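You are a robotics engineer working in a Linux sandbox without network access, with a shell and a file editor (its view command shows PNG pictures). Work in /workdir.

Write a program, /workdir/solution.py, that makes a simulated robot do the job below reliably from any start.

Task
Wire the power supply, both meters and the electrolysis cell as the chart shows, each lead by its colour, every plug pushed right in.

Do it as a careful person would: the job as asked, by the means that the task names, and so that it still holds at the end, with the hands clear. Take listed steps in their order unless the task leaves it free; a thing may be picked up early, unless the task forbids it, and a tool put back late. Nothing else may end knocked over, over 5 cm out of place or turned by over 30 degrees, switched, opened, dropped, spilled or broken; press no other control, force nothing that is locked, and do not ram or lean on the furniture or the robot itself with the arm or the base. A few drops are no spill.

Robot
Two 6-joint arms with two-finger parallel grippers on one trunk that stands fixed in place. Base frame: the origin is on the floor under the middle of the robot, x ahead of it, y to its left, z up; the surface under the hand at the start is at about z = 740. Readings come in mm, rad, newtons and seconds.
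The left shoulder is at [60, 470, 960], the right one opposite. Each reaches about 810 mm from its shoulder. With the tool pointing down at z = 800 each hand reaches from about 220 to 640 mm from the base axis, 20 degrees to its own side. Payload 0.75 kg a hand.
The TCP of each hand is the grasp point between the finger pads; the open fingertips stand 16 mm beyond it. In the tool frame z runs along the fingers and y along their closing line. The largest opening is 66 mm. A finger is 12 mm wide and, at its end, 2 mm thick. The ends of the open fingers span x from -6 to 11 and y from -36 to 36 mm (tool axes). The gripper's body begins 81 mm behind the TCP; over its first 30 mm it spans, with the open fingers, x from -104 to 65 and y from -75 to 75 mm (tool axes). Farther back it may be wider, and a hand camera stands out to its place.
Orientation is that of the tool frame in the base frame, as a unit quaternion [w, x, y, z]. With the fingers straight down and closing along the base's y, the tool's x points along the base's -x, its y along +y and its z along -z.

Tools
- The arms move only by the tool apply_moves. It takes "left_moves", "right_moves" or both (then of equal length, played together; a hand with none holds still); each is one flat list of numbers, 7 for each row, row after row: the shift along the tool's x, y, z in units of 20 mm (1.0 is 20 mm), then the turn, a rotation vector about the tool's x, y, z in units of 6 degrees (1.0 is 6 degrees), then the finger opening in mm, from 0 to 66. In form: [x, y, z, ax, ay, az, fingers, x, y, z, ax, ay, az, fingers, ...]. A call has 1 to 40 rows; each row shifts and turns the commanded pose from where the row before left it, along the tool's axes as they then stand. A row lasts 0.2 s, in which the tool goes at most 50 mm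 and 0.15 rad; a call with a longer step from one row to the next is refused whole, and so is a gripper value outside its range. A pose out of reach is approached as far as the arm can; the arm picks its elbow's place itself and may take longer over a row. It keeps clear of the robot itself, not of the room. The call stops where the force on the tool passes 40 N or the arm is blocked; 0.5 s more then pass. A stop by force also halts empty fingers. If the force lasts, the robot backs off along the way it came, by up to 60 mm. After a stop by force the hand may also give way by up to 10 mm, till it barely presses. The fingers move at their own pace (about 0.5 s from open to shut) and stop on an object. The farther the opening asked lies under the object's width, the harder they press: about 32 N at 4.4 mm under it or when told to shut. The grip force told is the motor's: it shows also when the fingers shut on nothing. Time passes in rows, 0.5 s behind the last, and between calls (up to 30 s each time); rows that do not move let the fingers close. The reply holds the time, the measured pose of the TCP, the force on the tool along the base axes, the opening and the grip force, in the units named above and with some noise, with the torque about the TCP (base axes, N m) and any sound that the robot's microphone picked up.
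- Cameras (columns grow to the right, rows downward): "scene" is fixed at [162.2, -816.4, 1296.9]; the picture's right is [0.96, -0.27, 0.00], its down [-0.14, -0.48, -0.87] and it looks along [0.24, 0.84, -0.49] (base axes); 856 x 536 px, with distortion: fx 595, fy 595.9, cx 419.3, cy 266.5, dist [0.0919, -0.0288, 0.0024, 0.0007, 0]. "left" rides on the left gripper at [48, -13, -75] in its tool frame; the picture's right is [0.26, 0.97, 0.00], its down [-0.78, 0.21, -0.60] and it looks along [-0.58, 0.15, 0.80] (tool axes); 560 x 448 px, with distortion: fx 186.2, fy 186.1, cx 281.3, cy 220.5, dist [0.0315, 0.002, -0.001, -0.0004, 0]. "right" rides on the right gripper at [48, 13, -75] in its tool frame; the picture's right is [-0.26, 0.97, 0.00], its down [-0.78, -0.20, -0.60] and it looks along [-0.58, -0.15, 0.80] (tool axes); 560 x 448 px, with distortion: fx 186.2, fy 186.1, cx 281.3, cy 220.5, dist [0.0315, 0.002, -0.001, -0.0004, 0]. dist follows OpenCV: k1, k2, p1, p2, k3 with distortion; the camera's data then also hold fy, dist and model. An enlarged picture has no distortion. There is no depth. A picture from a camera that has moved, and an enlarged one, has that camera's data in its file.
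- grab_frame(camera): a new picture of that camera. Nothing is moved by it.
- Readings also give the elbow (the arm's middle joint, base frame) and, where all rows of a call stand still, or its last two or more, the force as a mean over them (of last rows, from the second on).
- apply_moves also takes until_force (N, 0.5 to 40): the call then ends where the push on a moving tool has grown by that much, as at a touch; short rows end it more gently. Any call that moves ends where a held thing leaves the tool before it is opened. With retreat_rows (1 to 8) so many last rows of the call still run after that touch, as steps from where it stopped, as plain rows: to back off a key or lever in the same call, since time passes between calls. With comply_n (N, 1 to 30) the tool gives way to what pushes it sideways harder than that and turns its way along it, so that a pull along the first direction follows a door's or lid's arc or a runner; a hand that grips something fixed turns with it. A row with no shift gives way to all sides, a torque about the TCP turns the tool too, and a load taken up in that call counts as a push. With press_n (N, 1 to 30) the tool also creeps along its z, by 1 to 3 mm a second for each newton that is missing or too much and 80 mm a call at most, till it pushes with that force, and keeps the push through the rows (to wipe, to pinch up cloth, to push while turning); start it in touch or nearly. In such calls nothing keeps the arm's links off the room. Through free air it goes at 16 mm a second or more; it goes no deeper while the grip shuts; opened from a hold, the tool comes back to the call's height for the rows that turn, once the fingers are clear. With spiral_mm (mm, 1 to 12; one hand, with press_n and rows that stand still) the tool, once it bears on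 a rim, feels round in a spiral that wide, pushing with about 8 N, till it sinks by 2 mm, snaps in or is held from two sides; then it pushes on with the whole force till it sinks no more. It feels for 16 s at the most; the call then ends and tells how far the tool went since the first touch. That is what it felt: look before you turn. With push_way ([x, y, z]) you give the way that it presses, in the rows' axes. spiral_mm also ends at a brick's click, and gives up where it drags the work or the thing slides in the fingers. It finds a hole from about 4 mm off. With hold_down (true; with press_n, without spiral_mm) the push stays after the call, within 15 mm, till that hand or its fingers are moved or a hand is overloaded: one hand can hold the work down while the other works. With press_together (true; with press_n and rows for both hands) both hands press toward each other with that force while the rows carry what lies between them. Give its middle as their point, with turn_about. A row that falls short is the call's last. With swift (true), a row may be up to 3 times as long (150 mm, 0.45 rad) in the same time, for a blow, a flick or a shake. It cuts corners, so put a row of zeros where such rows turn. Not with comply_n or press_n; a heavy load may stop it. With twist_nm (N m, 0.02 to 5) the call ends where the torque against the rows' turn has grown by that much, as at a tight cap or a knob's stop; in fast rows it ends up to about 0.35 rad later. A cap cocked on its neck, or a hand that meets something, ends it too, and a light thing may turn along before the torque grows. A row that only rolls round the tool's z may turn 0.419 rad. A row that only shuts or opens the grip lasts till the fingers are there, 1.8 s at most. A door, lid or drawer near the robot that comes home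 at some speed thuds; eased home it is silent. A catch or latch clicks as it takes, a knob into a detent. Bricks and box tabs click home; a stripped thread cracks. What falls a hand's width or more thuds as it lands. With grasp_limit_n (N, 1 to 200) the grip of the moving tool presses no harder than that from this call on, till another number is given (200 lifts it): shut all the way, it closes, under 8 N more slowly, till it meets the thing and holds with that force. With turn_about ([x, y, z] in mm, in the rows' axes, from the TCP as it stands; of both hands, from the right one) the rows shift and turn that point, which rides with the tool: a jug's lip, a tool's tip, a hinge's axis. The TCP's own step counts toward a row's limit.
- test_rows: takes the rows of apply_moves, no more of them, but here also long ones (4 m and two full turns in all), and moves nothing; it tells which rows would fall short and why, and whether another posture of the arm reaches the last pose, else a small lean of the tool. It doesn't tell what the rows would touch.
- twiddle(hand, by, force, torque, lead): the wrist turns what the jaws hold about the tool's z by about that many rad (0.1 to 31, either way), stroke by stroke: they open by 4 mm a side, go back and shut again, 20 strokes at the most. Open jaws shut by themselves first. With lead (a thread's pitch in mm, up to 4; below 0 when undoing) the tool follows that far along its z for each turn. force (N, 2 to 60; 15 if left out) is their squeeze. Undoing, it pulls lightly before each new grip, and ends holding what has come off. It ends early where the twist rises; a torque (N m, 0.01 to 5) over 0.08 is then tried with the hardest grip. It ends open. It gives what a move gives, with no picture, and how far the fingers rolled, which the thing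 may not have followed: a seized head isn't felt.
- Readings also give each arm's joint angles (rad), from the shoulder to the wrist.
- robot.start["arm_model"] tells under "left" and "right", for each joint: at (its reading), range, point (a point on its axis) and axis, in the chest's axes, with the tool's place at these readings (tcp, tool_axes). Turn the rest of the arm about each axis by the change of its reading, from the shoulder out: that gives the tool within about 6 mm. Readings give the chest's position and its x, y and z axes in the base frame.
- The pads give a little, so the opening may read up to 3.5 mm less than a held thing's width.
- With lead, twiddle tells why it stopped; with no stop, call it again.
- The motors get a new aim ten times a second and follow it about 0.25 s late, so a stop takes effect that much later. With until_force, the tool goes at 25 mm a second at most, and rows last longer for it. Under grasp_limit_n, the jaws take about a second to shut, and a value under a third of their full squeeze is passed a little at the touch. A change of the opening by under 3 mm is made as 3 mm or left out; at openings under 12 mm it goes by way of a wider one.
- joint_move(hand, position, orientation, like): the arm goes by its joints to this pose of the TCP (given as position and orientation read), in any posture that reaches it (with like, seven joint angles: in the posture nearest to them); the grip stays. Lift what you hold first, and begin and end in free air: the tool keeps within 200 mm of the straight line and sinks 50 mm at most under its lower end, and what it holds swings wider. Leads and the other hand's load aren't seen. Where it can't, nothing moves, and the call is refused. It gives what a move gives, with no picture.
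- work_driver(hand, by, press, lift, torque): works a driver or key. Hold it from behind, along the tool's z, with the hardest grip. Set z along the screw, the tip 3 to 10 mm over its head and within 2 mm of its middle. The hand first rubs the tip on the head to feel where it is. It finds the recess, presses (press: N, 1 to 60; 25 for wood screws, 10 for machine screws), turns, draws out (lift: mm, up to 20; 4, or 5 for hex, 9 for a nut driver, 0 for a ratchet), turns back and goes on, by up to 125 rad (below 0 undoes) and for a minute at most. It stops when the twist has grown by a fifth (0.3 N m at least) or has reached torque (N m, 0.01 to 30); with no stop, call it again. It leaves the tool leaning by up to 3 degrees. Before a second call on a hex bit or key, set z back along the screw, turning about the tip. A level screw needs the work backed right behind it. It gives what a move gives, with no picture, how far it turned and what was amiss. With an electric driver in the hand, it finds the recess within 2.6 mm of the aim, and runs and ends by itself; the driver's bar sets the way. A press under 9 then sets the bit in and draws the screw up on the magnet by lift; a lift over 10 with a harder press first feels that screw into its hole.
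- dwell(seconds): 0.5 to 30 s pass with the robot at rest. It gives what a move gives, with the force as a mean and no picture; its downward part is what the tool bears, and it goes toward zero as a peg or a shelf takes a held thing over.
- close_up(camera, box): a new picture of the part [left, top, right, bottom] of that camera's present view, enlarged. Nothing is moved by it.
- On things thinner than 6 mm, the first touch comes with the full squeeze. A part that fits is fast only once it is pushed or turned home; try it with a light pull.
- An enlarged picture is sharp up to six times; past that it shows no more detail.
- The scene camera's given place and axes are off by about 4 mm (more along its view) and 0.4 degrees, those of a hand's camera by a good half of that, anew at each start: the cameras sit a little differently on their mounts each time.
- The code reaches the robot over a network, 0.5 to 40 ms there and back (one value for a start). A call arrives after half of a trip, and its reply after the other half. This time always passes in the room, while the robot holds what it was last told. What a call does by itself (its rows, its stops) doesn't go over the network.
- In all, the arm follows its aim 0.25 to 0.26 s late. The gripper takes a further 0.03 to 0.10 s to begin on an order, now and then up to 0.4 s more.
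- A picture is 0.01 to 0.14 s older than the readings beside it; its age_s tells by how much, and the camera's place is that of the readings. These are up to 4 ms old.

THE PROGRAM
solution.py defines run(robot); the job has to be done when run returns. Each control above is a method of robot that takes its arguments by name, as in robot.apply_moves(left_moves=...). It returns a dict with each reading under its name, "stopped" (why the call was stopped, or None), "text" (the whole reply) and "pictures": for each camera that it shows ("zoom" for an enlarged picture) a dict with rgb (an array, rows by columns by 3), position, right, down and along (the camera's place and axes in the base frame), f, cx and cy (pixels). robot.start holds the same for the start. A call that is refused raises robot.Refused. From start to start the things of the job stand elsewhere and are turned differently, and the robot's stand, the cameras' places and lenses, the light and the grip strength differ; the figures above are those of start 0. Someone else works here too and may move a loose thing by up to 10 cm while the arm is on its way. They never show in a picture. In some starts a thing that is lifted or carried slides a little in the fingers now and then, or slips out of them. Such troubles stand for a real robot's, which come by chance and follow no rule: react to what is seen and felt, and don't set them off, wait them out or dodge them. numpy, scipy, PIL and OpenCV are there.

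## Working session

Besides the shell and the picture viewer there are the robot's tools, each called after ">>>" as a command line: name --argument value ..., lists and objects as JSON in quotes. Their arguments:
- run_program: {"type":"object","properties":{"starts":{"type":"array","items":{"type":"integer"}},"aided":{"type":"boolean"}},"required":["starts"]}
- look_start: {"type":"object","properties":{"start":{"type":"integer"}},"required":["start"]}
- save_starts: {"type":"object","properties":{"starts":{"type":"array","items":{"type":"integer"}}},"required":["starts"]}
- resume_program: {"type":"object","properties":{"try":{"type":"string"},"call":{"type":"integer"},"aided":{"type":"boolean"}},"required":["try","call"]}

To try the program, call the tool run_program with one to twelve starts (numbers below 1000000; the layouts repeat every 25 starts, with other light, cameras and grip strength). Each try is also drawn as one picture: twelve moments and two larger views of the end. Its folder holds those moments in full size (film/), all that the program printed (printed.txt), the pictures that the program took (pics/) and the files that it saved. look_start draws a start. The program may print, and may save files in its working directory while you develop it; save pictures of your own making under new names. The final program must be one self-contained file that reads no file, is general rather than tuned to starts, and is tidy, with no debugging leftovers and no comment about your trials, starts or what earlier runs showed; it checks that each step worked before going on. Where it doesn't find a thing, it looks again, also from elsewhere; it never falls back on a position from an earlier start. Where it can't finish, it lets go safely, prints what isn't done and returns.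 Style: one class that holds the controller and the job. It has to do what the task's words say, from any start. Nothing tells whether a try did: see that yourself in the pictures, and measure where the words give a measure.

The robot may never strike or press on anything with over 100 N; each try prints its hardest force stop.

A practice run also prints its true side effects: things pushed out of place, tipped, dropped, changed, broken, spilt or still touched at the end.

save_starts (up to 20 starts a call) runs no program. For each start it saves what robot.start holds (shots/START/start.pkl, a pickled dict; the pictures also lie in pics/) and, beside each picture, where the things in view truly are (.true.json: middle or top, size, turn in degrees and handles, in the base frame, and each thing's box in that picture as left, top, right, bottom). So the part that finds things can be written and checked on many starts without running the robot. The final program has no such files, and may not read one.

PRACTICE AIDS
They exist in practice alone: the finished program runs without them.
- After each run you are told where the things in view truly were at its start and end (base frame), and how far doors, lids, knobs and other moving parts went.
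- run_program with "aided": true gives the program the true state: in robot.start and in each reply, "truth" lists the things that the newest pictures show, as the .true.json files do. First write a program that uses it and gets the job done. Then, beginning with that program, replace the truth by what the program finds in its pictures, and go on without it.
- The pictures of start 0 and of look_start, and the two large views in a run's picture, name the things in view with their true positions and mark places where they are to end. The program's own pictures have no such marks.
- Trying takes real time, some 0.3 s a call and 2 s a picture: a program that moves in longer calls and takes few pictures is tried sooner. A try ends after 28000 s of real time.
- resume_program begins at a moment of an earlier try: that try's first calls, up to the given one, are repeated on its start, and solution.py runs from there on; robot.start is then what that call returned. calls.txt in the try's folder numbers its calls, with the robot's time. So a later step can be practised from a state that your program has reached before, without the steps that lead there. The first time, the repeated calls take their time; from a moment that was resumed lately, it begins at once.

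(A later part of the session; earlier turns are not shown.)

```bash
cd /workdir && sed -n 420,900p sol.py
```

```text
    plane[~shown] = np.median(plane[shown])
    headings, scores = np.arange(15) * np.pi / 15, []
    for heading in headings:
        means = band_means(plane, step, heading, 13, (3, -3, 11, -11))
        scores.append(np.minimum(*means[:2]) - (means[2] + means[3]) / 2)
    score, found = np.max(scores, 0) * shown, []
    tops = zip(*np.nonzero((score > 0.15) & (score == maximum_filter(score, 9))))
    for top in sorted(tops, key=lambda top: -score[top])[:6]:
        heading = headings[np.argmax([layer[top] for layer in scores])]
        for back, (dip, raised) in product((0, np.pi), lies):
            sight = view.position - points[top]
            middle = points[top] + raised * sight / sight[2]
            start = middle, np.cos(dip) * level(heading + back) - np.sin(dip) * UP
            for _ in range(2):
                contrast, start = best_start(view, colour, start, np.arange(-12, 16, 1.5),
                                             np.arange(-3, 3.1, 1), np.arange(-15, 16, 5))
                if contrast < 0.3:
                    break
            if contrast > (0.45 if close else 0.38):
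                doubt = np.array([5, 5, 3 if close else 0.3, 0.3, 0.08 if dip else 0.01])
                plug, share = fit_plug(view, colour, start, doubt)
                if share > 0.3 and colour_of(view, plug) == colour:
                    painted = np.nanmean(sample(view.painted, plug_pixels(view, plug, PLUG_BODY)))
                    found.append((share * contrast * (0.3 + 0.7 * cord_contrast(view, colour, plug))
                                  * min(1, 1.4 - 1.35 * painted) * (0.75 + 0.25 * plug[1] @ likely)
                                  * (0.8 if dip else 1), plug))
    return distinct(found)


def hangs(plug):
    """Whether a plug's cord lifts its tail off the table."""
    return plug[1][2] < -0.1


def coincide(plug, other):
    return np.linalg.norm(axes_along(other[1]) @ (plug[0] - other[0]) / [32, 19, 20]) < 1


def distinct(sightings):
    """The best of each group of sightings that show the same plug, best first."""
    kept = []
    for quality, plug in sorted(sightings, key=lambda sighting: -sighting[0]):
        if not any(coincide(plug, other) for _, other in kept):
            kept.append((quality, plug))
    return kept


def pooled(sightings):
    """The plugs seen from several places; sightings that agree back each other."""
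    return distinct([(0.5 * quality + 0.5 * sum(backing for backing, other in sightings
                                                if coincide(plug, other) and plug[1] @ other[1] > 0.9), plug)
                     for quality, plug in sightings])


def lead_between(plugs, length):
    """Points 4 mm apart on a lead as it is likely to lie between its two plugs."""
    t = np.linspace(0, 1, 41)[:, None]
    bulge = 3 * (length / 300) ** 2                      # a long cord lies in a squarer loop
    weights = np.hstack([(1 - t) ** 3, bulge * t * (1 - t) ** 2, bulge * t ** 2 * (1 - t), t ** 3])
    for reach in np.arange(10, length, 8):
        corners = [plugs[end][0] - (TIP + back) * plugs[end][1]
                   for end, back in ((0, 0), (0, reach), (1, reach), (1, 0))]
        cord = weights @ corners / weights.sum(1, keepdims=True)
        if np.linalg.norm(np.diff(cord, axis=0), axis=1).sum() > length:
            break
    line = np.vstack([plugs[0][0] + TIP * plugs[0][1], cord, plugs[1][0] + TIP * plugs[1][1]])
    run = np.r_[0, np.cumsum(np.linalg.norm(np.diff(line, axis=0), axis=1))]
    return np.array([np.interp(np.arange(0, run[-1], 4), run, column) for column in line.T]).T


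def cover(plug, points):
    """About how many mm of the lead through these points run over a plug that lies on the table."""
    along, aside, _ = ((points - plug[0]) @ axes_along(plug[1]).T).T
    return 4 * np.sum(np.exp(-(aside / 16) ** 2 - ((along + 5) / 30) ** 4))


class Wiring:
    """Controls the two arms and does the job."""

    def __init__(self, robot):
        self.robot, self.reading = robot, robot.start
        # The filter's state: (x, y, heading) of each device's face, then each hand's error.
        self.slots = {name: slice(3 * index, 3 * index + 3) for index, name in enumerate(DEVICES)}
        self.state = np.zeros(32)
        self.doubt = np.diag(np.r_[np.zeros(12), HAND_DOUBT, HAND_DOUBT] ** 2)
        self.located = set()
        self.arms = [self.make_arm("left", 1, slice(12, 22)), self.make_arm("right", -1, slice(22, 32))]
        self.loose = {colour: [] for colour in CHART}
        self.ghosts = {colour: [] for colour in CHART}   # where a closer look showed no plug
        self.fresh = set()                   # the leads seen since anything was last handled
        self.setbacks = Counter()            # failed tries in a row at each socket's plug
        self.relays = Counter()              # how often each socket's plug has been laid aside
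        self.plugged = set()                 # the sockets that have their plugs
        self.home = set()                    # the sockets whose plugs are right in
        self.snapped = False

    # ---------------------------------------------------------------- arms

    def make_arm(self, name, side, slot):
        start = self.robot.start
        model, camera = start["arm_model"][name], start["pictures"][name]
        chest, turn = np.array(start["chest position"]), np.array(start["chest axes"])
        home = np.array(model["at"])[JOINTS]
        position, axes = self.read_pose(name)
        arm = Record(
            name=name, side=side, slot=slot, home=home, joints=home, grip=WIDE, travelled=0.0,
            limits=np.array(model["range"])[JOINTS], axes=unit(np.array(model["axis"])[JOINTS] @ turn),
            points=chest + np.array(model["point"])[JOINTS] @ turn, tool=(position, axes),
            command=(position, axes), slack=SLACK.copy(), bias=np.zeros(3), way=np.zeros(6),
            held=None, taken=None, nearer=0.0, parked=False, pad=PAD, holds=[])
        arm.camera = self.mounted(arm, camera)
        return arm

    def read_pose(self, name):
        real, *vector = unit(np.array(self.reading[name + "_orientation"]))
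        size = np.linalg.norm(vector)
        return (np.array(self.reading[name + "_position"], float),
                rotation(np.array(vector) / size * 2 * np.arctan2(size, real)))

    def pose(self, arm):
        return corrected(*forward(arm, arm.joints), self.state[arm.slot])

    def joints_for(self, arm, pose, seed=None):
        return inverse(arm, pose, arm.home if seed is None else seed, self.state[arm.slot])

    def strain(self, arm, *poses):
        """How awkward the poses are for the arm; infinite where it can't take one of them."""
        worst = 0.0
        for pose in poses:
            joints = self.joints_for(arm, pose)
            if joints is None or self.collides(pose):
                return np.inf
            if room(arm, joints) < 0.06 or joints[2] < 0.33 or joints[4] < 0.14 or abs(joints[3]) > 1.8:
                return np.inf
            worst = max(worst, 3 * (0.4 - joints[4]), 2 * (0.7 - joints[2]), 4 * (0.2 - room(arm, joints)))
        return worst

    def collides(self, pose, margin=4.0):
        points = pose[0] + HAND_POINTS @ pose[1].T
        for name in self.located:
            origin, axes = self.face(name)
            behind, left, height = ((points - origin) @ axes.T).T
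            for front, back, half, top in DEVICES[name].solids:
                if np.any((behind > front - margin) & (behind < back + margin)
                          & (np.abs(left) < half + margin) & (height < top + margin)):
                    return True
        return False

    def play(self, arm, commands, **options):
        """Sends the arm through the commanded poses. Tells whether it ran to the end."""
        rows, last = [], arm.command
        for command in commands:
            for pose in poses_between(last, command, 48, 0.14):
                rows.append((pose, [*(last[1].T @ (pose[0] - last[0]) / 20),
                                    *(np.degrees(turn_of(last[1].T @ pose[1])) / 6), arm.grip]))
                last = pose
        arm.parked = False
        for first in range(0, len(rows), 40):
            batch = rows[first:first + 40]
            before = self.read_pose(arm.name)
            numbers = [float(number) for _, row in batch for number in row]
            self.reading = self.robot.apply_moves(**{arm.name + "_moves": numbers}, **options)
            self.snapped |= "snap" in self.reading["text"]
            now = self.read_pose(arm.name)
            read = np.array(self.reading[arm.name + "_joint angles"])[JOINTS]
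            joints = inverse(arm, now, read)
            arm.joints = read if joints is None else joints
            arm.travelled += (np.linalg.norm(now[0] - before[0])
                              + 200 * np.linalg.norm(turn_of(now[1] @ before[1].T)))
            if self.reading["stopped"] or "out of reach" in self.reading["text"]:
                arm.command = now
                return False
            arm.command = batch[-1][0]
        return True

    @staticmethod
    def aim(arm, joints, way):
        """The command that holds joints there which have been turning that way."""
        position, axes, _ = forward(arm, joints + way * arm.slack - SAG)
        return position + arm.bias, axes

    def move(self, arm, *goals, step=35.0, free=True, **options):
        """Takes the hand to the goals in straight lines, leading each joint by its friction."""
        joints, start, commands = arm.joints, self.pose(arm), []
        for goal in goals:
            for pose in poses_between(start, goal, step, 0.11):
                before, joints = joints, self.joints_for(arm, pose, joints)
                if joints is None:
                    raise Trouble(f"the {arm.name} arm can't get there")
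                arm.way = np.sign(joints - before) * (np.abs(joints - before) > 5e-4)
                if not commands:
                    commands.append(self.aim(arm, before, arm.way))
                commands.append(self.aim(arm, joints, arm.way))
            start = goal
        if not self.play(arm, commands + commands[-1:] * 3, **options):
            raise Trouble(f"the {arm.name} arm was stopped")
        if free:
            arm.bias += 0.4 * np.clip(start[0] - self.pose(arm)[0], -8, 8)
            arm.slack[:3] += 0.12 * np.clip(arm.way * (joints - arm.joints), -0.01, 0.01)[:3]
            arm.slack = np.clip(arm.slack, 0.4 * SLACK, 2.5 * SLACK)

    def nudge(self, arm, shift):
        """Shifts the command a little, and across the slack of any joint that has to turn back."""
        jacobian = forward(arm, arm.joints)[2]
        turns = np.linalg.lstsq(jacobian, np.r_[shift, 0, 0, 0], rcond=None)[0]
        way = np.where(np.abs(turns) > 1e-3, np.sign(turns), arm.way)
        across = jacobian[:3, :3] @ (0.7 * (way - arm.way) * arm.slack)[:3]
        arm.way = way
        if not self.play(arm, [(arm.command[0] + shift + across, arm.command[1])]):
            raise Trouble(f"the {arm.name} arm was stopped")

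    def slide(self, arm, point, target, direction, step, give):
        """Leads a point of the hand in small steps along a line to the target.

        Gives 0 when it is there, or else how far the command has run on after something held it up.
        """
        def way_left():
            position, axes = self.pose(arm)
            return target - position - axes @ point

        def load():
            return -direction @ self.reading[arm.name + "_ft_force"]

        behind, lightest = 0.0, load()
        while behind < give and load() < lightest + TOUCH:
            left, lightest = way_left() @ direction, min(lightest, load())
            if left < 1:
                return 0.0
            aside = 0.7 * (way_left() - left * direction)
            ahead = min(step, left + 0.5)
            self.nudge(arm, ahead * direction + aside / max(1, np.linalg.norm(aside) / (0.6 * ahead)))
            behind = max(0.0, behind + 0.85 * ahead - (left - way_left() @ direction))
        return max(behind, 0.5)

    def travel(self, arm, goal, near=30.0):
        """Takes the hand to a pose by a way above the leads and in front of the devices."""
        for other in self.arms:
            if other is not arm and not other.parked:
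                self.park(other)
        self.move(arm, *self.detour(arm, goal, near), goal)

    def detour(self, arm, goal, near=30.0):
        """The corners of a way to the goal that is clear of the devices and of the joints' ends."""
        start = self.pose(arm)
        low, high = sorted((start[0][1], goal[0][1]))
        faces = [self.face(name)[0] for name in self.located]
        front = min([x for x, y, _ in faces if low - 140 < y < high + 140], default=np.inf) - 75
        ways = [[(np.array([min(x, front), y, max(z, TABLE + height)]), axes)
                 for (x, y, z), axes in (start, goal)] for height in (85, 140, 190)]
        upright = (np.array([330, np.clip((low + high) / 2, -420, 420), TABLE + 170]), hand_axes(15))
        ways += [[first, upright, last] for first, last in ways]
        if np.linalg.norm((goal[0] - start[0])[:2]) < near:
            ways.insert(0, [start])
        clear = []
        for way in ways:
            poses = [pose for leg in zip(way, way[1:] + [goal]) for pose in poses_between(*leg, 20, 0.15)]
            if not any(self.collides(pose, 0) for pose in poses):
                clear.append([pose for pose in way if pose is not start])
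                if self.can_follow(arm, poses):
                    return clear[-1]
        if not clear:
            raise Trouble("a device is in the hand's way")
        return clear[0]

    def can_follow(self, arm, poses):
        joints = arm.joints
        for pose in poses:
            joints = self.joints_for(arm, pose, joints)
            if joints is None or room(arm, joints) < 0.03:
                return False
        return True

    def park(self, arm):
        goal = np.array([300, 380 * arm.side, TABLE + 240]), hand_axes(10)
        self.move(arm, *self.detour(arm, goal), goal, step=45)
        arm.parked = True

    def set_grip(self, arm, opening, **options):
        arm.grip = opening
        self.play(arm, [arm.command] * 3, **options)

    def width(self, arm):
        return self.reading[arm.name + "_gripper_width"]

    # ---------------------------------------------------------------- seeing

    def mounted(self, arm, picture):
        """A picture's camera in the tool's axes."""
        position, axes = self.read_pose(arm.name)
        frame = np.array([picture[key] for key in ("right", "down", "along")]).T
        return Record(position=axes.T @ (picture["position"] - position),
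                      axes=rotation(turn_of(axes.T @ frame)),
                      focus=np.array([picture["f"], picture.get("fy", picture["f"])]),
                      centre=np.array([picture["cx"], picture["cy"]]), size=picture["rgb"].shape[1::-1])

    @staticmethod
    def placed(camera, pose):
        view = Record(**vars(camera))
        view.position, view.axes = pose[0] + pose[1] @ camera.position, pose[1] @ camera.axes
        view.mount = camera
        return view

    def photo(self, arm, box):
        picture = self.robot.close_up(camera=arm.name, box=[int(edge) for edge in box])["pictures"]["zoom"]
        camera = self.mounted(arm, picture)
        camera.rgb = cv2.GaussianBlur(picture["rgb"].astype(np.float32), (0, 0), 0.9)
        camera.log = np.log(camera.rgb + 10)
        return self.placed(camera, self.pose(arm))

    def look_at(self, arm, points, margin):
        """An enlarged picture that shows the points and a margin round them."""
        view = self.placed(arm.camera, self.pose(arm))
        corners = np.array(points)[:, None] + margin * np.vstack([np.eye(3), -np.eye(3)])
        pixels, size = project(view, corners.reshape(-1, 3)), np.array(view.size)
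        half = size / 2 * np.clip((np.ptp(pixels, axis=0) / size).max(), 1 / 6, 0.8)
        middle = np.clip((pixels.min(0) + pixels.max(0)) / 2, half, size - half)
        return self.photo(arm, np.r_[middle - half, middle + half])

    # ---------------------------------------------------------------- devices

    def face(self, name, state=None):
        """The foot of a device's face, and its axes: inward, left, up."""
        x, y, heading = (self.state if state is None else state)[self.slots[name]]
        return np.array([x, y, TABLE]), axes_along(level(heading))

    def socket(self, socket, state=None):
        origin, axes = self.face(socket[0], state)
        offset = DEVICES[socket[0]].sockets[socket[1]][0]
        return origin + offset * axes[1] + (SOCKET_Z - TABLE) * UP, axes[0]

    def plug_at(self, socket, depth):
        """A plug on a socket's axis with its pin that deep in."""
        mouth, inward = self.socket(socket)
        return mouth + (depth - TIP) * inward, inward

    def loosen(self, name, *spread):
        slot = self.slots[name]
        self.doubt[slot, slot] += np.diag(np.square(spread))

    def absorb(self, arm, discs):
        """Updates the devices' places and the hand's error by the discs seen from this pose."""
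        fading = np.ones(len(self.state))
        fading[arm.slot] = np.exp(-(arm.travelled + 15) / 400 * (HAND_DRIFT / HAND_DOUBT) ** 2)
        arm.travelled = 0.0
        self.doubt *= np.outer(fading, fading)
        self.doubt[arm.slot, arm.slot] += np.diag((1 - fading[arm.slot] ** 2) * HAND_DOUBT ** 2)
        reading, sights = forward(arm, arm.joints), []
        for socket, disc in discs.items():
            sight = (disc.place - disc.view.position) @ disc.view.axes
            distance, ray = np.linalg.norm(sight), unit(sight)
            spread = np.array([0.009 / disc.share, 0.0012, 0.0012]) * distance
            across = unit(np.cross(ray, [0, 1, 0]))
            sights.append((socket, disc.view.mount, sight,
                           np.array([ray, across, np.cross(ray, across)]) / spread[:, None]))

        def misses(state):
            position, axes = corrected(*reading, state[arm.slot])
            blur = state[arm.slot][-1] / 200
            return np.concatenate([
                weight @ (((self.socket(socket, state)[0] - position) @ axes - mount.position)
                          @ mount.axes - sight * (1 - blur * np.linalg.norm(sight)))
                for socket, mount, sight, weight in sights])

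        state = self.state
        for round_ in range(5):
            miss = misses(state)
            slope = np.array([misses(state + step) - miss for step in np.eye(len(state)) * 1e-5]).T / 1e-5
            noise = np.diag(1 + (miss / 3) ** 2 * (round_ > 1))
            gain = self.doubt @ slope.T @ np.linalg.inv(slope @ self.doubt @ slope.T + noise)
            state = self.state + gain @ (slope @ (state - self.state) - miss)
        self.state = state
        self.doubt -= gain @ slope @ self.doubt
        self.doubt = (self.doubt + self.doubt.T) / 2

    def survey_from(self, arm, y, heading, depth):
        self.travel(arm, (np.array([depth - 205, y, TABLE + 185]), hand_axes(38, heading)))
        width, height = arm.camera.size
        discs = []
        for left in (0, width / 4, width / 2):
            view = self.photo(arm, [left, 0, left + width / 2, height / 2 + 20])
            origin = np.array([depth, y, SOCKET_Z])
            for disc in find_discs(view, origin, np.array([0, 1.0, 0]), (380, 60),
                                   (7.5, 8.4, 9.5, 10.7, 12), 0.6 if self.plugged else 0.8):
                if all(np.linalg.norm(disc.centre - other.centre) > DISC for other in discs):
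                    discs.append(disc)
        named = name_discs(discs, self.face("cell")[0][1] if "cell" in self.located else np.nan)
        for name in {name for name, _ in named}:
            middle = np.mean([disc.place for socket, disc in named.items() if socket[0] == name], 0)
            slot = self.slots[name]
            if name not in self.located or np.linalg.norm(middle[:2] - self.state[slot][:2]) > 25:
                self.state[slot] = middle[0], middle[1], 0
                self.doubt[slot] = self.doubt[:, slot] = 0
                self.loosen(name, 100, 100, 0.15)
                self.located.add(name)
        if named:
            self.absorb(arm, named)
        return {name for name, _ in named}

    def front(self):
        """How far ahead the row of devices stands."""
        return np.median([self.face(name)[0][0] for name in self.located] or [520])

    def survey(self):
        """Finds the devices, and with them what each hand's readings are off by."""
        for arm in self.arms:
            for y, heading in ((10, -0.1), (120, -0.25), (230, 0.25)):
                self.survey_from(arm, y * arm.side, heading * arm.side, self.front())
        for name, y in (("cell", -70), ("supply", 300), ("ammeter", 110), ("voltmeter", -270)):
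            if name not in self.located:
                self.locate(name, y)

    def locate(self, name, near):
        """Looks for a device from one place after another."""
        for back, aside in product((0, 50, -40), (0, 80, -80, 160, -160)):
            y = np.clip(near + aside, -420, 420)
            arm = self.arms[int(y < 0)]
            if name in self.survey_from(arm, y, -0.2 * arm.side, self.front() - back):
                return
        raise Trouble(f"the {name} isn't to be seen")

    def sight_sockets(self, arm, sockets, reach, least=1):
        """Looks at sockets of one device where they are expected. Gives their discs, if enough show."""
        view = self.look_at(arm, [self.socket(socket)[0] for socket in sockets], reach + 14)
        side, seen = self.face(sockets[0][0])[1][1], {}
        radii = (8.8, DISC, 10.2) if reach > 10 else (DISC,)
        for socket in sockets:
            mouth = self.socket(socket)[0]
            discs = [disc for disc in find_discs(view, mouth, side, (reach, reach), radii, 0.34)
                     if (reach <= 10 or suits(disc, DEVICES[socket[0]].sockets[socket[1]][1]))
                     and np.linalg.norm(disc.place - disc.centre) < reach + 6]
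            if discs:
                seen[socket] = max(discs, key=lambda disc: disc.share)
        if len(seen) < least:
            return {}
        self.absorb(arm, seen)
        return seen

    def sight_device(self, arm, socket):
        """Looks from above at a socket and its neighbours, to learn just how their device stands."""
        name, index = socket
        sockets = [(name, other) for other in range(len(DEVICES[name].sockets)) if abs(other - index) < 2]
        for attempt in range(3):
            mouth, inward = self.socket(socket)
            middle = (mouth + self.socket((name, index ^ 1))[0]) / 2
            poses = []
            for tilt, turn in product((30, 22), (0, -0.35, -0.7)):
                axes = hand_axes(tilt, heading_of(inward) + turn * arm.side)
                poses.append((middle - axes @ ([48, 0, -75] + 205 * unit(np.array([-0.3, 0, 1]))), axes))
            self.travel(arm, min(poses, key=lambda pose: min(self.strain(arm, pose), 9) // 0.5))
            discs = self.sight_sockets(arm, sockets, 16, least=2)
            if discs:
                return discs
            self.loosen(name, 30, 30, 0.15)
            self.locate(name, mouth[1] + 40 * attempt * arm.side)
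        raise Trouble(f"the sockets of the {name} aren't to be seen")

    # ---------------------------------------------------------------- loose plugs

    def hidden(self, view):
        """The pixels that show the fingers, a device or a plug that is in."""
        mask = np.zeros(view.size[::-1], np.uint8)
        solids = []
        for name in self.located:
            origin, axes = self.face(name)
            solids += [origin + np.array(list(product((front - 2, back), (-half - 3, half + 3), (0, top)))) @ axes
                       for front, back, half, top in DEVICES[name].solids]
        for socket in self.plugged:
            middle, inward = self.plug_at(socket, PIN)
            solids.append(middle + PLUG_SURFACE * [1, 1.3, 1.3] @ axes_along(inward))
        for solid in solids:
            if ((solid - view.position) @ view.axes[:, 2]).min() > 10:
                cv2.fillConvexPoly(mask, cv2.convexHull(project(view, solid).astype(np.int32)), 1)
        rows, columns = np.indices(mask.shape)
        rays = np.dstack([(np.dstack([columns, rows]) - view.centre) / view.focus,
                          np.ones(mask.shape)]) @ view.mount.axes.T
        return (mask > 0) | (rays[..., 0] < -0.45 * rays[..., 2])

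    def overview(self, x, y, colour):
        """Looks down on the table round a place. Gives the sightings of plugs of that colour."""
        arm = self.arms[int(y < 0)]
        self.travel(arm, (np.array([x - 80, y, TABLE + 230]), hand_axes(15)))
```

```bash
cd /workdir && sed -n 900,1475p sol.py
```

```text
        self.travel(arm, (np.array([x - 80, y, TABLE + 230]), hand_axes(15)))
        view = self.look_at(arm, [[x + dx, y + dy, PLUG_Z] for dx, dy in product((-110, 110), (-150, 150))], 10)
        low, high = np.clip([[x - 130, y - 170], [x + 130, y + 170]], *WORKSPACE)
        return [(quality * 0.3 ** sum(np.linalg.norm(plug[0] - ghost) < 20 for ghost in self.ghosts[colour]), plug)
                for quality, plug in find_plugs(view, colour, low, high, self.hidden(view))]

    def unwired(self, colour):
        return [socket for socket in CHART[colour] if socket not in self.plugged]

    def search(self, colour):
        """Looks for as many loose plugs of a colour as there are open sockets for them."""
        mouths = [self.socket(socket)[0] for socket in self.unwired(colour)]
        likely = [plug[0][1] for plug in self.loose[colour]] or [mouth[1] for mouth in mouths]
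        if np.ptp(likely) < 180:
            likely = [np.mean(likely)]
        others = sorted(range(-400, 501, 150), key=lambda y: min(abs(y - near) for near in likely))
        sightings, self.loose[colour] = [], []
        for back, y in [*product([105], likely + others), *product([170], others)]:
            sightings += self.overview(self.front() - back, y, colour)
            best = pooled(sightings)[:len(mouths)]
            if sum(quality > SURE for quality, _ in best) == len(mouths):
                break
        if not best:
            raise Trouble(f"no loose {colour} plug is to be seen")
        self.loose[colour] = [plug for quality, plug in best if quality > min(SURE, 0.3 * best[0][0])]
        self.fresh.add(colour)

    def replace(self, colour, plug, plugs):
        self.loose[colour] = [other for other in self.loose[colour] if other is not plug] + plugs

    def sight_loose(self, arm, colour, plug, grasp):
        """Looks closely at a plug from above its grasp. Gives it, and whether a cord lies along it."""
        arm.grip = OPEN
        for _ in range(4):
            self.travel(arm, self.grasp_pose(plug, grasp, arm.pad, back=12, above=38))
            corners = np.array(list(product((-52, 32), (-35, 35), [0])))
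            view = self.look_at(arm, plug[0] + corners @ axes_along(plug[1]), 3)
            found = find_plugs(view, colour, plug[0] - 50, plug[0] + 50, self.hidden(view), plug[1])
            if not found:
                self.fresh.discard(colour)
                self.ghosts[colour].append(plug[0])
                raise Trouble(f"the {colour} plug isn't where it was")
            before, plug = plug, min((other for quality, other in found if quality > 0.35 * found[0][0]),
                                     key=lambda other: np.linalg.norm(other[0] - plug[0]))
            self.replace(colour, before, [plug])
            if not np.isfinite(self.strain(arm, self.grasp_pose(plug, grasp))):
                raise Trouble(f"the {colour} plug can't be taken as planned")
            if np.linalg.norm(plug[0] - before[0]) < 12 and plug[1] @ before[1] > 0.98:
                break
        return plug, overlain(view, colour, plug) > 1.05

    # ---------------------------------------------------------------- planning

    @staticmethod
    def grasp_pose(plug, grasp, pad=PAD, back=0.0, above=0.0):
        heading = heading_of(plug[1]) + np.radians(grasp.turn)
        tilt = grasp.tilt + np.degrees(np.arcsin(plug[1][2])) * np.cos(np.radians(grasp.turn))
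        axes = rotation(level(heading) * np.radians(grasp.roll)) @ hand_axes(tilt, heading)
        handle = plug[0] + (HANDLE + grasp.forward) * plug[1]
        return handle - back * level(heading) + above * UP - axes @ pad, axes

    @staticmethod
    def carrying(held, plug, roll=0.0):
        """The hand's pose that brings a plug, held so in the tool's axes, to the given place."""
        left = unit(np.array([0, 1, 0]) - held[1][1] * held[1])
        in_hand = np.array([held[1], left, np.cross(held[1], left)])
        axes = rotation(-plug[1] * np.radians(roll)) @ axes_along(plug[1]).T @ in_hand
        return plug[0] - axes @ held[0], axes

    @staticmethod
    def held_at(tilt):
        direction = hand_axes(tilt)[0]
        return PAD - HANDLE * direction, direction

    def plan_roll(self, arm, tilt, socket):
        """The cost and the roll about the plug with which the arm reaches a socket best."""
        held, options = self.held_at(tilt), []
        for roll in np.array([0, 10, 20, 30, 40]) * arm.side:
            poses = [self.carrying(held, self.plug_at(socket, depth), roll) for depth in (-40, PIN)]
            beyond = self.joints_for(arm, self.carrying(held, self.plug_at(socket, PIN + 18), roll))
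            if beyond is not None and beyond[2] > 0.3 and beyond[1] < arm.limits[1, 1] - 0.04:
                options.append((self.strain(arm, *poses) + abs(roll) / 40, roll))
                if options[-1][0] <= (abs(roll) + 10) / 40:
                    break
        return min(options, default=(np.inf, 0))

    def grasp_strain(self, arm, plug, grasp):
        """How awkward it is to take a plug so, to look at it before and to draw it back after."""
        position, axes = self.grasp_pose(plug, grasp)
        fingers = position + (FINGER_POINTS @ axes.T)[:, None] + np.outer([0, 10, 20, 30], UP)
        for socket in self.plugged:
            middle, inward = self.plug_at(socket, PIN)
            along, aside, above = np.moveaxis((fingers - middle) @ axes_along(inward).T, -1, 0)
            if np.any((along > -TIP - 4) & (np.hypot(aside, above) < 9)):
                return np.inf
        drawn = plug[0] - 28 * plug[1], plug[1]
        return self.strain(arm, self.grasp_pose(plug, grasp), self.grasp_pose(plug, grasp, PAD, 12, 38),
                           self.grasp_pose(drawn, grasp, above=10))

    def plan(self, plug, socket):
        """The arm, grasp and roll that serve to take a plug and to push it in, or None."""
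        options = []
        for arm, tilt in product(self.arms, TILTS):
            cost = self.grasp_strain(arm, plug, Grasp(tilt)) + abs(tilt - 27) / 40
            if np.isfinite(cost):
                further, roll = self.plan_roll(arm, tilt, socket)
                if np.isfinite(further):
                    options.append((cost + further, arm, Grasp(tilt), roll))
        return min(options, key=lambda option: option[0])[1:] if options else None

    def pairs(self):
        """The loose plug that is meant for each open socket, so that no lead gets twisted."""
        pairs = {}
        for colour, plugs in self.loose.items():
            sockets = self.unwired(colour)
            if len(plugs) == 1:
                sockets.sort(key=lambda socket: np.linalg.norm(self.socket(socket)[0] - plugs[0][0]))
            pairs.update(zip(sockets, sorted(plugs, key=lambda plug: -plug[0][1])))
        return pairs

    def ends(self, colour, waiting):
        """A lead's two plugs when all but the waiting ones are in their sockets."""
        return [waiting.get(socket) or self.plug_at(socket, PIN) for socket in CHART[colour]]

    def in_way(self, socket, colour, waiting):
        """The points of a lead that could lie over the plug for a socket."""
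        points = lead_between(self.ends(colour, waiting), CORD_LENGTHS[colour])
        if socket in CHART[colour]:
            return points[:-45] if CHART[colour].index(socket) else points[45:]
        return points

    def next_socket(self):
        """The first socket of the order that covers loose plugs least and drags them least."""
        pairs = self.pairs()

        def waiting(left):
            return {socket: pairs[socket] for socket in left}

        @lru_cache(None)
        def covered(socket, colour, left):
            return cover(pairs[socket], self.in_way(socket, colour, waiting(left))) ** 2 / 30

        @lru_cache(None)
        def span(colour, left):
            return np.linalg.norm(np.subtract(*(plug[0] for plug in self.ends(colour, waiting(left)))))

        @lru_cache(None)
        def cost_from(socket, left):
            own, rest = COLOURS[socket], left - {socket}
            lying = {colour: left.intersection(CHART[colour]) for colour in CHART}
            cost = sum(covered(socket, colour, lying[colour]) * (0.3 if len(lying[colour]) == 2 else 1)
                       for colour in CHART)
            if len(lying[own]) == 2:
                cost += 0.15 * abs(span(own, lying[own] - {socket}) - span(own, lying[own]) - 30)
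                cost += sum(covered(other, own, lying[own]) for other in left - lying[own])
            return cost + min((cost_from(other, rest) for other in rest), default=0)

        return min(pairs, key=lambda socket: ((self.setbacks[socket] + self.relays[socket]) // 4,
                                              cost_from(socket, frozenset(pairs))))

    def grasps(self, plug, forward):
        """The arms and grasps that can take a plug from the table, the plainest first."""
        options = product((25, 12, 38, 0, 48, 60)[:5 + hangs(plug)], (0, -25, 25, -42, 42), (0, 180), (0, -16, 16))
        arms = sorted(self.arms, key=lambda arm: -arm.side * plug[0][1])
        for tilt, skew, turn, roll in sorted(options, key=lambda option: np.abs(
                np.subtract(option, (25, 0, 0, 0))) @ (0.5, 1, 0.1, 2.5)):
            for arm in arms:
                grasp = Grasp(tilt, turn + skew, roll, forward)
                if np.isfinite(self.grasp_strain(arm, plug, grasp)):
                    yield arm, grasp

    def spots(self, plug, socket):
        """Places to lay the plug for a socket at, the clearest first."""
        mouth = self.socket(socket)[0]
        now, later = (np.vstack([self.in_way(socket, colour, waiting) for colour in CHART])
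                      for waiting in (self.pairs(), {}))
        asides = np.r_[np.arange(-90, 91, 15), np.linspace(0, mouth[1] - plug[0][1], 7)]
        spots = [np.array([mouth[0] - back, plug[0][1] + aside, PLUG_Z])
                 for back, aside in product((90, 110, 130, 160), asides) if abs(aside) >= 30]
        return sorted(spots, key=lambda spot: (
            cover((spot, level(0)), now) + 0.6 * cover((spot, level(0)), later)
            + 0.15 * np.linalg.norm(spot - plug[0]) + 0.05 * abs(spot - mouth)[1]))

    def plan_relay(self, plug, socket):
        """An arm and grasp for taking a plug, and a place and grasp for laying it down.

        From there the plug can be wired, or else it is at least nearer to its socket.
        """
        heading, spots = heading_of(plug[1]), self.spots(plug, socket)
        ahead = level(heading - np.clip(heading, -1.6, 1.6))
        ways = list(islice(self.grasps(plug, (0, 0, 7, -6)[self.setbacks[socket] % 4]), 12))
        good = (spot for spot in spots
                if all(self.plan((spot + [0, aside, 0], level(0)), socket) for aside in (-15, 15)))
        nearer = sorted(spots, key=lambda spot: abs(spot - self.socket(socket)[0])[1])
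        for spot in chain(good, nearer) if ways else ():
            for arm, grasp in ways:
                laying = Grasp(min(grasp.tilt, 42), 180 * (grasp.turn > 90), 0, grasp.forward)
                if np.isfinite(self.grasp_strain(arm, (spot, ahead), laying)):
                    return arm, grasp, (spot, ahead), laying
        raise Trouble("a plug lies where no hand can take it")

    # ---------------------------------------------------------------- handling

    def take(self, arm, colour, plug, grasp):
        """Picks a plug up from the table."""
        def pose(back=0.0, above=0.0):
            return self.grasp_pose(plug, grasp, arm.pad, back, above)

        def lower(above, give):
            position, axes = pose(above=above)
            return self.slide(arm, arm.pad, position + axes @ arm.pad, -UP, 3.0, give)

        self.fresh.clear()
        # The fingers come down nearly shut, so that they part any cords that hang over the plug.
        unsure = 0.0 if arm.holds else 5.0
        low, high = sorted((0.0, PLUG_Z - plug[0][2]))
        high, low = high + unsure, -4 if hangs(plug) else low - 10
        arm.grip = AJAR
        self.move(arm, pose(back=4, above=high + 27), pose(above=high + 18), step=6)
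        skew = abs(np.tan(np.radians(grasp.turn)))
        for opening in (NARROW + unsure + 3 * (colour == "black"), OPEN + 6):
            self.set_grip(arm, opening + 17 * skew)
            pressed = lower(high + 4, 8) or lower(low, 2.6)
            if (self.pose(arm)[0] - pose()[0])[2] < high + 6 + abs(grasp.roll) / 4:
                break
            self.move(arm, pose(above=high + 20), step=4, free=False)
        else:
            raise Trouble(f"something is in the fingers' way at the {colour} plug")
        self.play(arm, [(arm.command[0] + pressed * UP, arm.command[1])])
        self.shut(arm)
        if not 8.5 < self.width(arm) < 12.5:
            raise Trouble("the fingers didn't close on the plug alone")
        position, axes = self.pose(arm)
        direction = unit(np.cross(axes[:, 1], axes_along(plug[1])[2]))
        direction = axes.T @ direction * np.sign(direction @ plug[1])
        arm.held = arm.pad - (HANDLE + grasp.forward) * direction, direction
        arm.taken, arm.nearer = (position, axes), NEARER
        self.move(arm, *[(position + above * UP - back * plug[1], axes)
                         for back, above in ((0, 6), (25, 10), (32, 28))], step=10)
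        if self.sight_held(arm, colour) and grasp == Grasp(grasp.tilt) and not hangs(plug):
            middle, direction = arm.held
            arm.holds.append(middle + (PAD - middle) @ direction * direction)
            arm.pad = PAD + np.clip(np.median(arm.holds, 0) - PAD, -6, 6)

    def shut(self, arm):
        self.set_grip(arm, SHUT, grasp_limit_n=15)
        self.set_grip(arm, SHUT, grasp_limit_n=200)

    def check_held(self, arm):
        if self.width(arm) < 7:
            raise Trouble("the plug slipped out of the fingers")

    def draw_nearer(self, arm, share):
        """Takes the held plug to be nearer to the hand's camera by a share of its distance."""
        middle, direction = arm.held
        arm.held = middle + share * (arm.camera.position - middle), direction

    def sight_held(self, arm, colour):
        """Measures how the plug sits in the fingers. Gives how far it is from what was thought."""
        self.check_held(arm)
        position, axes = self.pose(arm)
        plug = position + axes @ arm.held[0], axes @ arm.held[1]
        view = self.look_at(arm, [plug[0] - 27 * plug[1], plug[0] + 20 * plug[1]], 10)
        plug = view.position + (plug[0] - view.position) / (1 - arm.nearer), plug[1]
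        near = np.sign(arm.camera.position[1])

        def visible(points):
            return (points[:, 0] < -17) | ((points[:, 0] > 3) & (points[:, 1] * near < 2))

        def fit(pitch, doubt):
            start = varied(plug, np.array([0, 0, -HANDLE * pitch, 0, pitch]))
            start = best_start(view, colour, start, np.arange(-12, 12.1), np.arange(-3, 3.1, 0.75), [0])[1]
            return fit_plug(view, colour, plug, np.array([3, 2, 2, 0.015, doubt]), start, visible)

        # The plug is taken to have pivoted between the pads only where that fits plainly better.
        fits = [fit(0, 0.03)]
        for pitch in (0,) if fits[0][1] > 0.5 else (0, -0.3, 0.3):
            pivoted, share = fit(pitch, 0.2)
            fits.append((pivoted, share - (0.06 if pivoted[1] @ plug[1] < 0.99 else 1)))
        plug, share = max(fits, key=lambda found: found[1])
        if share < 0.4:
            return 0.0
        before, arm.held = arm.held, (axes.T @ (plug[0] - position), axes.T @ plug[1])
        self.draw_nearer(arm, arm.nearer)
        return np.linalg.norm(arm.held[0] - before[0]) + 80 * np.linalg.norm(arm.held[1] - before[1])

    def lay_down(self, arm, pose):
        self.travel(arm, (pose[0] + 24 * UP, pose[1]), near=110)
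        self.move(arm, (pose[0] + UP, pose[1]), step=8, free=False)
        self.let_go(arm)

    def let_go(self, arm):
        self.set_grip(arm, OPEN)
        arm.held = None
        position, axes = self.pose(arm)
        self.move(arm, (position - 20 * axes[:, 2], axes), (position - 45 * axes[:, 2], axes), step=12)

    def tip(self, arm, socket):
        """Where the held plug's tip is by the readings: into the socket, to its left, above it."""
        position, axes = self.pose(arm)
        mouth, inward = self.socket(socket)
        return axes_along(inward) @ (position + axes @ (arm.held[0] + TIP * arm.held[1]) - mouth)

    def depth(self, arm, socket):
        return self.tip(arm, socket)[0]

    def enter(self, arm, colour, socket, roll):
        """Brings the held plug to a socket, leads its pin into the mouth and pushes it in."""
        def pose(depth, aside=0.0, above=0.0):
            middle, inward = self.plug_at(socket, depth)
            return self.carrying(arm.held, (middle + [0, aside, above] @ axes_along(inward), inward), roll)

        def advance(depth, aside, above, step, give):
            mouth, inward = self.socket(socket)
            target = mouth + [depth, aside * arm.side, above] @ axes_along(inward)
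            self.slide(arm, arm.held[0] + TIP * arm.held[1], target, inward, step, give)

        def gets_in(force, most, least_depth):
            self.push(arm, socket, force, most)
            if self.snapped:
                return True
            self.check_held(arm)
            seen = self.sight_sockets(arm, [socket], 10)
            depth, *off = self.tip(arm, socket)
            if seen and -8 < depth <= least_depth:
                self.learn_from_rim(arm, socket)
            return depth > least_depth and np.linalg.norm(off) < 5

        if self.collides(pose(PIN), 0):
            raise Trouble(f"the {colour} plug is held so that the hand would touch the {socket[0]}")
        self.travel(arm, pose(-36, -3 * arm.side, 25))
        self.move(arm, pose(-34, -3 * arm.side), pose(-26, -3 * arm.side), step=8)
        self.check_held(arm)
        if not self.sight_sockets(arm, [socket], 10):
            raise Trouble(f"the socket of the {socket[0]} isn't where it was")
        self.snapped = False
        for aim in AIMS:
            for _ in range(3):
                self.move(arm, pose(-26), pose(-15, 0, 1), step=4)
                if self.sight_held(arm, colour) < 3.5:
                    break
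            self.sight_sockets(arm, [socket], 5) or self.sight_sockets(arm, [socket], 14)
            advance(-5, *aim, 2.5, 8)
            self.sight_sockets(arm, [socket], 3)
            advance(5.5, *aim, 2.0, 4.0)
            self.loosen(socket[0], 3, 0.5, 0.005)
            self.sight_sockets(arm, [socket], 6)
            # A pin that is in the mouth goes on under a light push; one on the rim doesn't.
            if (gets_in(6, 9, np.clip(self.depth(arm, socket) + 4, 1, 4.5))
                    and (self.snapped or gets_in(8.5, FIRM, 8))):
                return
            self.move(arm, pose(-10), step=4, free=False)
        raise Trouble(f"the {colour} plug didn't find its socket")

    def learn_from_rim(self, arm, socket):
        """Corrects how far the held plug is from the camera, given that its pin rests on the rim."""
        inward = self.pose(arm)[1].T @ self.socket(socket)[1]
        share = 0.8 * self.depth(arm, socket) / ((arm.held[0] - arm.camera.position) @ inward)
        share = np.clip(arm.nearer + share, NEARER - 0.06, NEARER + 0.08) - arm.nearer
        arm.nearer += share
        self.draw_nearer(arm, share)

    def push(self, arm, socket, force, most):
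        """Pushes the held plug along its socket, harder and harder, till it is home or the most is reached.

        The joints are springs, so a force is made by commanding each beyond its place. The plug
        is rocked so that it can't jam. A device that gives way comes to lie square to its rail.
        """
        mouth, inward = self.socket(socket)
        heading, tip = heading_of(inward), arm.held[0] + TIP * arm.held[1]
        axes = self.pose(arm)[1]
        axes = rotation(np.cross(axes @ arm.held[1], inward)) @ axes
        _, line, height = self.tip(arm, socket) * [1, 1, 0.3]
        lift = twist = 0.0

        def given_way():
            depth, aside, _ = self.tip(arm, socket) - [0, line, 0]
            squared = max((depth - 13) / 150, aside / PIVOT * np.sign(heading))
            swung = np.clip(aside, *sorted((0, PIVOT * heading)))
            return depth, swung, aside - swung, -np.sign(heading) * np.clip(squared, 0, abs(heading))

        for stroke in range(24):
            position, now = self.pose(arm)
            depth, _, stray, turn = given_way()
            point = np.r_[(position + now @ tip)[:2], mouth[2] + height]
            goal = rotation(UP * turn) @ axes
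            if stroke:
                lift = np.clip(lift + 0.8 * (point - goal @ tip - position)[2], -6, 6)
                twist = np.clip(twist + 0.6 * turn_of(goal @ now.T)[2], -0.06, 0.06)
            goal = rotation(UP * twist) @ goal
            joints = self.joints_for(arm, (point + 2 * inward + lift * UP - goal @ tip, goal), arm.joints)
            if joints is None:
                break
            last, force = self.snapped, 18 if self.snapped else force
            jacobian = forward(arm, joints)[2]
            way = np.sign(np.linalg.lstsq(jacobian, np.r_[inward, 0, 0, 0], rcond=None)[0])
            rock = (min(force, 27) - 6) * np.array([0, 0.16 * (-1) ** stroke, 0.28])
            loads = (np.outer([0.7, 1, 1, 1, 0.6], [force, -np.clip(0.5 * stray, -3, 3), 0])
                     + np.outer([0, 1, -1, 0, 0], rock))
            self.play(arm, [
                self.aim(arm, joints + jacobian.T @ np.r_[load, np.cross(goal @ tip, load)] / STIFFNESS, way)
                for load in loads @ axes_along(level(heading + turn))])
            if self.depth(arm, socket) < depth + 2:
                force += 2.5
            stuck = force > most or self.depth(arm, socket) > 38
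            if last or self.width(arm) < 7 or (stuck and not self.snapped):
                break
        self.play(arm, [self.aim(arm, arm.joints, 0)] * 2)
        depth, swung, _, turn = given_way()
        shift = [max(0.0, depth - (17 if self.snapped else 11)), swung, 0] @ axes_along(inward)
        self.state[self.slots[socket[0]]][2] += turn
        self.state[self.slots[socket[0]]][:2] += (mouth + shift - self.socket(socket)[0])[:2]
        self.loosen(socket[0], *most * np.array([0.35, 0.15, 0.002]))

    def sight_plugged(self, arm, colour, socket):
        """Looks how deep a plug is in its socket. Gives None if the socket is empty."""
        disc = self.sight_device(arm, socket).get(socket)
        home = self.plug_at(socket, PIN)
        view = self.look_at(arm, [home[0]], 36)

        def visible(points):
            return points[:, 0] < (-4 if colour == "black" else TIP)

        contrast, start = best_start(view, colour, home, np.arange(-14, 2.1, 1), np.arange(-2, 2.1, 1), [0], visible)
        plug, share = fit_plug(view, colour, home, np.array([8, 1, 0.3, 0.03, 0.01]), start, visible)
        if share > 0.4 and contrast > 0.1:
            return PIN + (plug[0] - home[0]) @ home[1]
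        if disc is None or disc.share < 0.9:             # something covers the socket
            return PIN if socket in self.home else 10.0
        return None

    def retake(self, arm, socket, depth):
        """Takes hold of a plug that is part of the way in. Tells whether it is there."""
        (cost, roll), tilt = min(((self.plan_roll(arm, tilt, socket), tilt) for tilt in TILTS),
                                 key=lambda option: option[0][0] + abs(option[1] - 27) / 40)
        if not np.isfinite(cost):
            raise Trouble("the socket is out of this arm's reach")
        plug = self.plug_at(socket, depth)
        position, axes = self.carrying(self.held_at(tilt), plug, roll)
        position = position - axes @ (arm.pad - PAD)
        arm.grip = OPEN
        self.travel(arm, (position - 45 * axes[:, 2], axes))
        self.move(arm, (position - 14 * axes[:, 2], axes), step=8)
        self.sight_sockets(arm, [socket], 5)
        shift = self.plug_at(socket, depth)[0] - plug[0]
        self.slide(arm, np.zeros(3), position + shift, axes[:, 2], 3.0, 6)
        self.shut(arm)
        position, axes = self.pose(arm)
        arm.held, arm.taken = (axes.T @ (plug[0] + shift - position), axes.T @ plug[1]), None
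        return self.width(arm) > 7

    def seat(self, arm, colour, socket):
        """Sees to it that a plug which is in its socket gets right home."""
        for pushes in range(6):
            depth = self.sight_plugged(arm, colour, socket)
            if depth and depth > PIN - 1.2 - 0.4 * pushes and (socket in self.home or pushes > 2):
                return self.home.add(socket)
            if depth is None or depth < PIN - 3:
                self.home.discard(socket)
            if depth is None or not self.retake(arm, socket, depth):
                self.plugged.discard(socket)
                self.home.discard(socket)
                self.loose[colour].append(self.plug_at(socket, -20))
                self.fresh.clear()
                raise Trouble(f"the {colour} plug is out of its socket")
            self.snapped = socket in self.home
            self.push(arm, socket, 8.5, FIRM)
            self.leave_in(arm, socket)
        raise Trouble(f"the {colour} plug doesn't go home")

    def leave_in(self, arm, socket):
        self.plugged.add(socket)
        if self.snapped:
            self.home.add(socket)
        self.let_go(arm)

    # ---------------------------------------------------------------- the job

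    def relay(self, plug, socket):
        """Lays the plug for a socket down at a better place."""
        colour = COLOURS[socket]
        self.setbacks[socket] += 1
        arm, grasp, spot, laying = self.plan_relay(plug, socket)
        seen, _ = self.sight_loose(arm, colour, plug, grasp)
        self.take(arm, colour, seen, grasp)
        self.lay_down(arm, self.grasp_pose(spot, laying, arm.pad))
        self.replace(colour, seen, [spot])
        self.setbacks[socket] = 0
        self.relays[socket] += 1
        self.search(colour)

    def wire(self, plug, socket):
        """Takes a plug and pushes it into its socket, unless it first has to be laid elsewhere."""
        colour, way = COLOURS[socket], self.plan(plug, socket)
        if way is None or self.setbacks[socket] % 4:
            return self.relay(plug, socket)
        arm, grasp, roll = way
        self.sight_device(arm, socket)
        seen, entangled = self.sight_loose(arm, colour, plug, grasp)
        if entangled and self.relays[socket] < 3:
            return self.relay(seen, socket)
        self.setbacks[socket] += 1
        self.take(arm, colour, seen, grasp)
        self.enter(arm, colour, socket, roll)
        self.replace(colour, seen, [])
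        self.setbacks[socket] = 0
        self.leave_in(arm, socket)
        self.seat(arm, colour, socket)
        if self.unwired(colour):
            self.search(colour)

    def wire_next(self):
        """Wires the plug whose turn it is; but first clears away any that its cord would cover."""
        socket = self.next_socket()
        if COLOURS[socket] not in self.fresh:
            return self.search(COLOURS[socket])
        mouth, inward = self.socket(socket)
        lane = mouth - np.outer(np.arange(0, 120, 4), inward)
        pairs = self.pairs()
        for other, plug in pairs.items():
            if other != socket and self.relays[other] + self.setbacks[other] < 2 and cover(plug, lane) > 33:
                return self.relay(plug, other)
        self.wire(pairs[socket], socket)

    def arm_for(self, socket):
        return min(self.arms, key=lambda arm: min(
            self.plan_roll(arm, tilt, socket)[0] for tilt in TILTS) - 1e-3 * arm.side * self.socket(socket)[0][1])

    def inspect(self, socket):
        self.seat(self.arm_for(socket), COLOURS[socket], socket)

    def put_back(self, arm):
        """Lays a plug that the hand still holds where it was taken from, and opens the fingers."""
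        if arm.held and arm.taken and self.width(arm) > 7:
            position, axes = self.pose(arm)
            self.move(arm, (position - 25 * axes @ arm.held[1] + 2 * UP, axes), step=6, free=False)
            self.lay_down(arm, arm.taken)
        elif arm.grip < OPEN:
            self.let_go(arm)

    def attempt(self, step, *arguments):
        """Does a step; if that fails, frees the hands."""
        try:
            step(*arguments)
        except (Trouble, self.robot.Refused, ValueError, cv2.error) as trouble:
            print(f"A step failed: {trouble}.")
            for arm in self.arms:
                for remedy in (self.put_back, self.let_go):
                    try:
                        remedy(arm)
                        break
                    except Trouble:
                        pass

    def run(self):
        self.attempt(self.survey)
        for _ in range(3 if len(self.located) == len(DEVICES) else 0):
            for colour in filter(self.unwired, CHART):
                self.attempt(self.search, colour)
            for _ in range(70):
                if self.pairs():
                    self.attempt(self.wire_next)
            for socket in sorted(self.plugged, key=lambda socket: self.socket(socket)[0][1]):
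                self.attempt(self.inspect, socket)
            if len(self.home) == 2 * len(CHART):
                break
        for arm in self.arms:
            self.attempt(self.park, arm)
        for colour, sockets in CHART.items():
            for name, index in sockets:
                if (name, index) not in self.home:
                    print(f"Not done: the {colour} lead isn't home in socket {index + 1} of the {name}.")


def run(robot):
    Wiring(robot).run()
```

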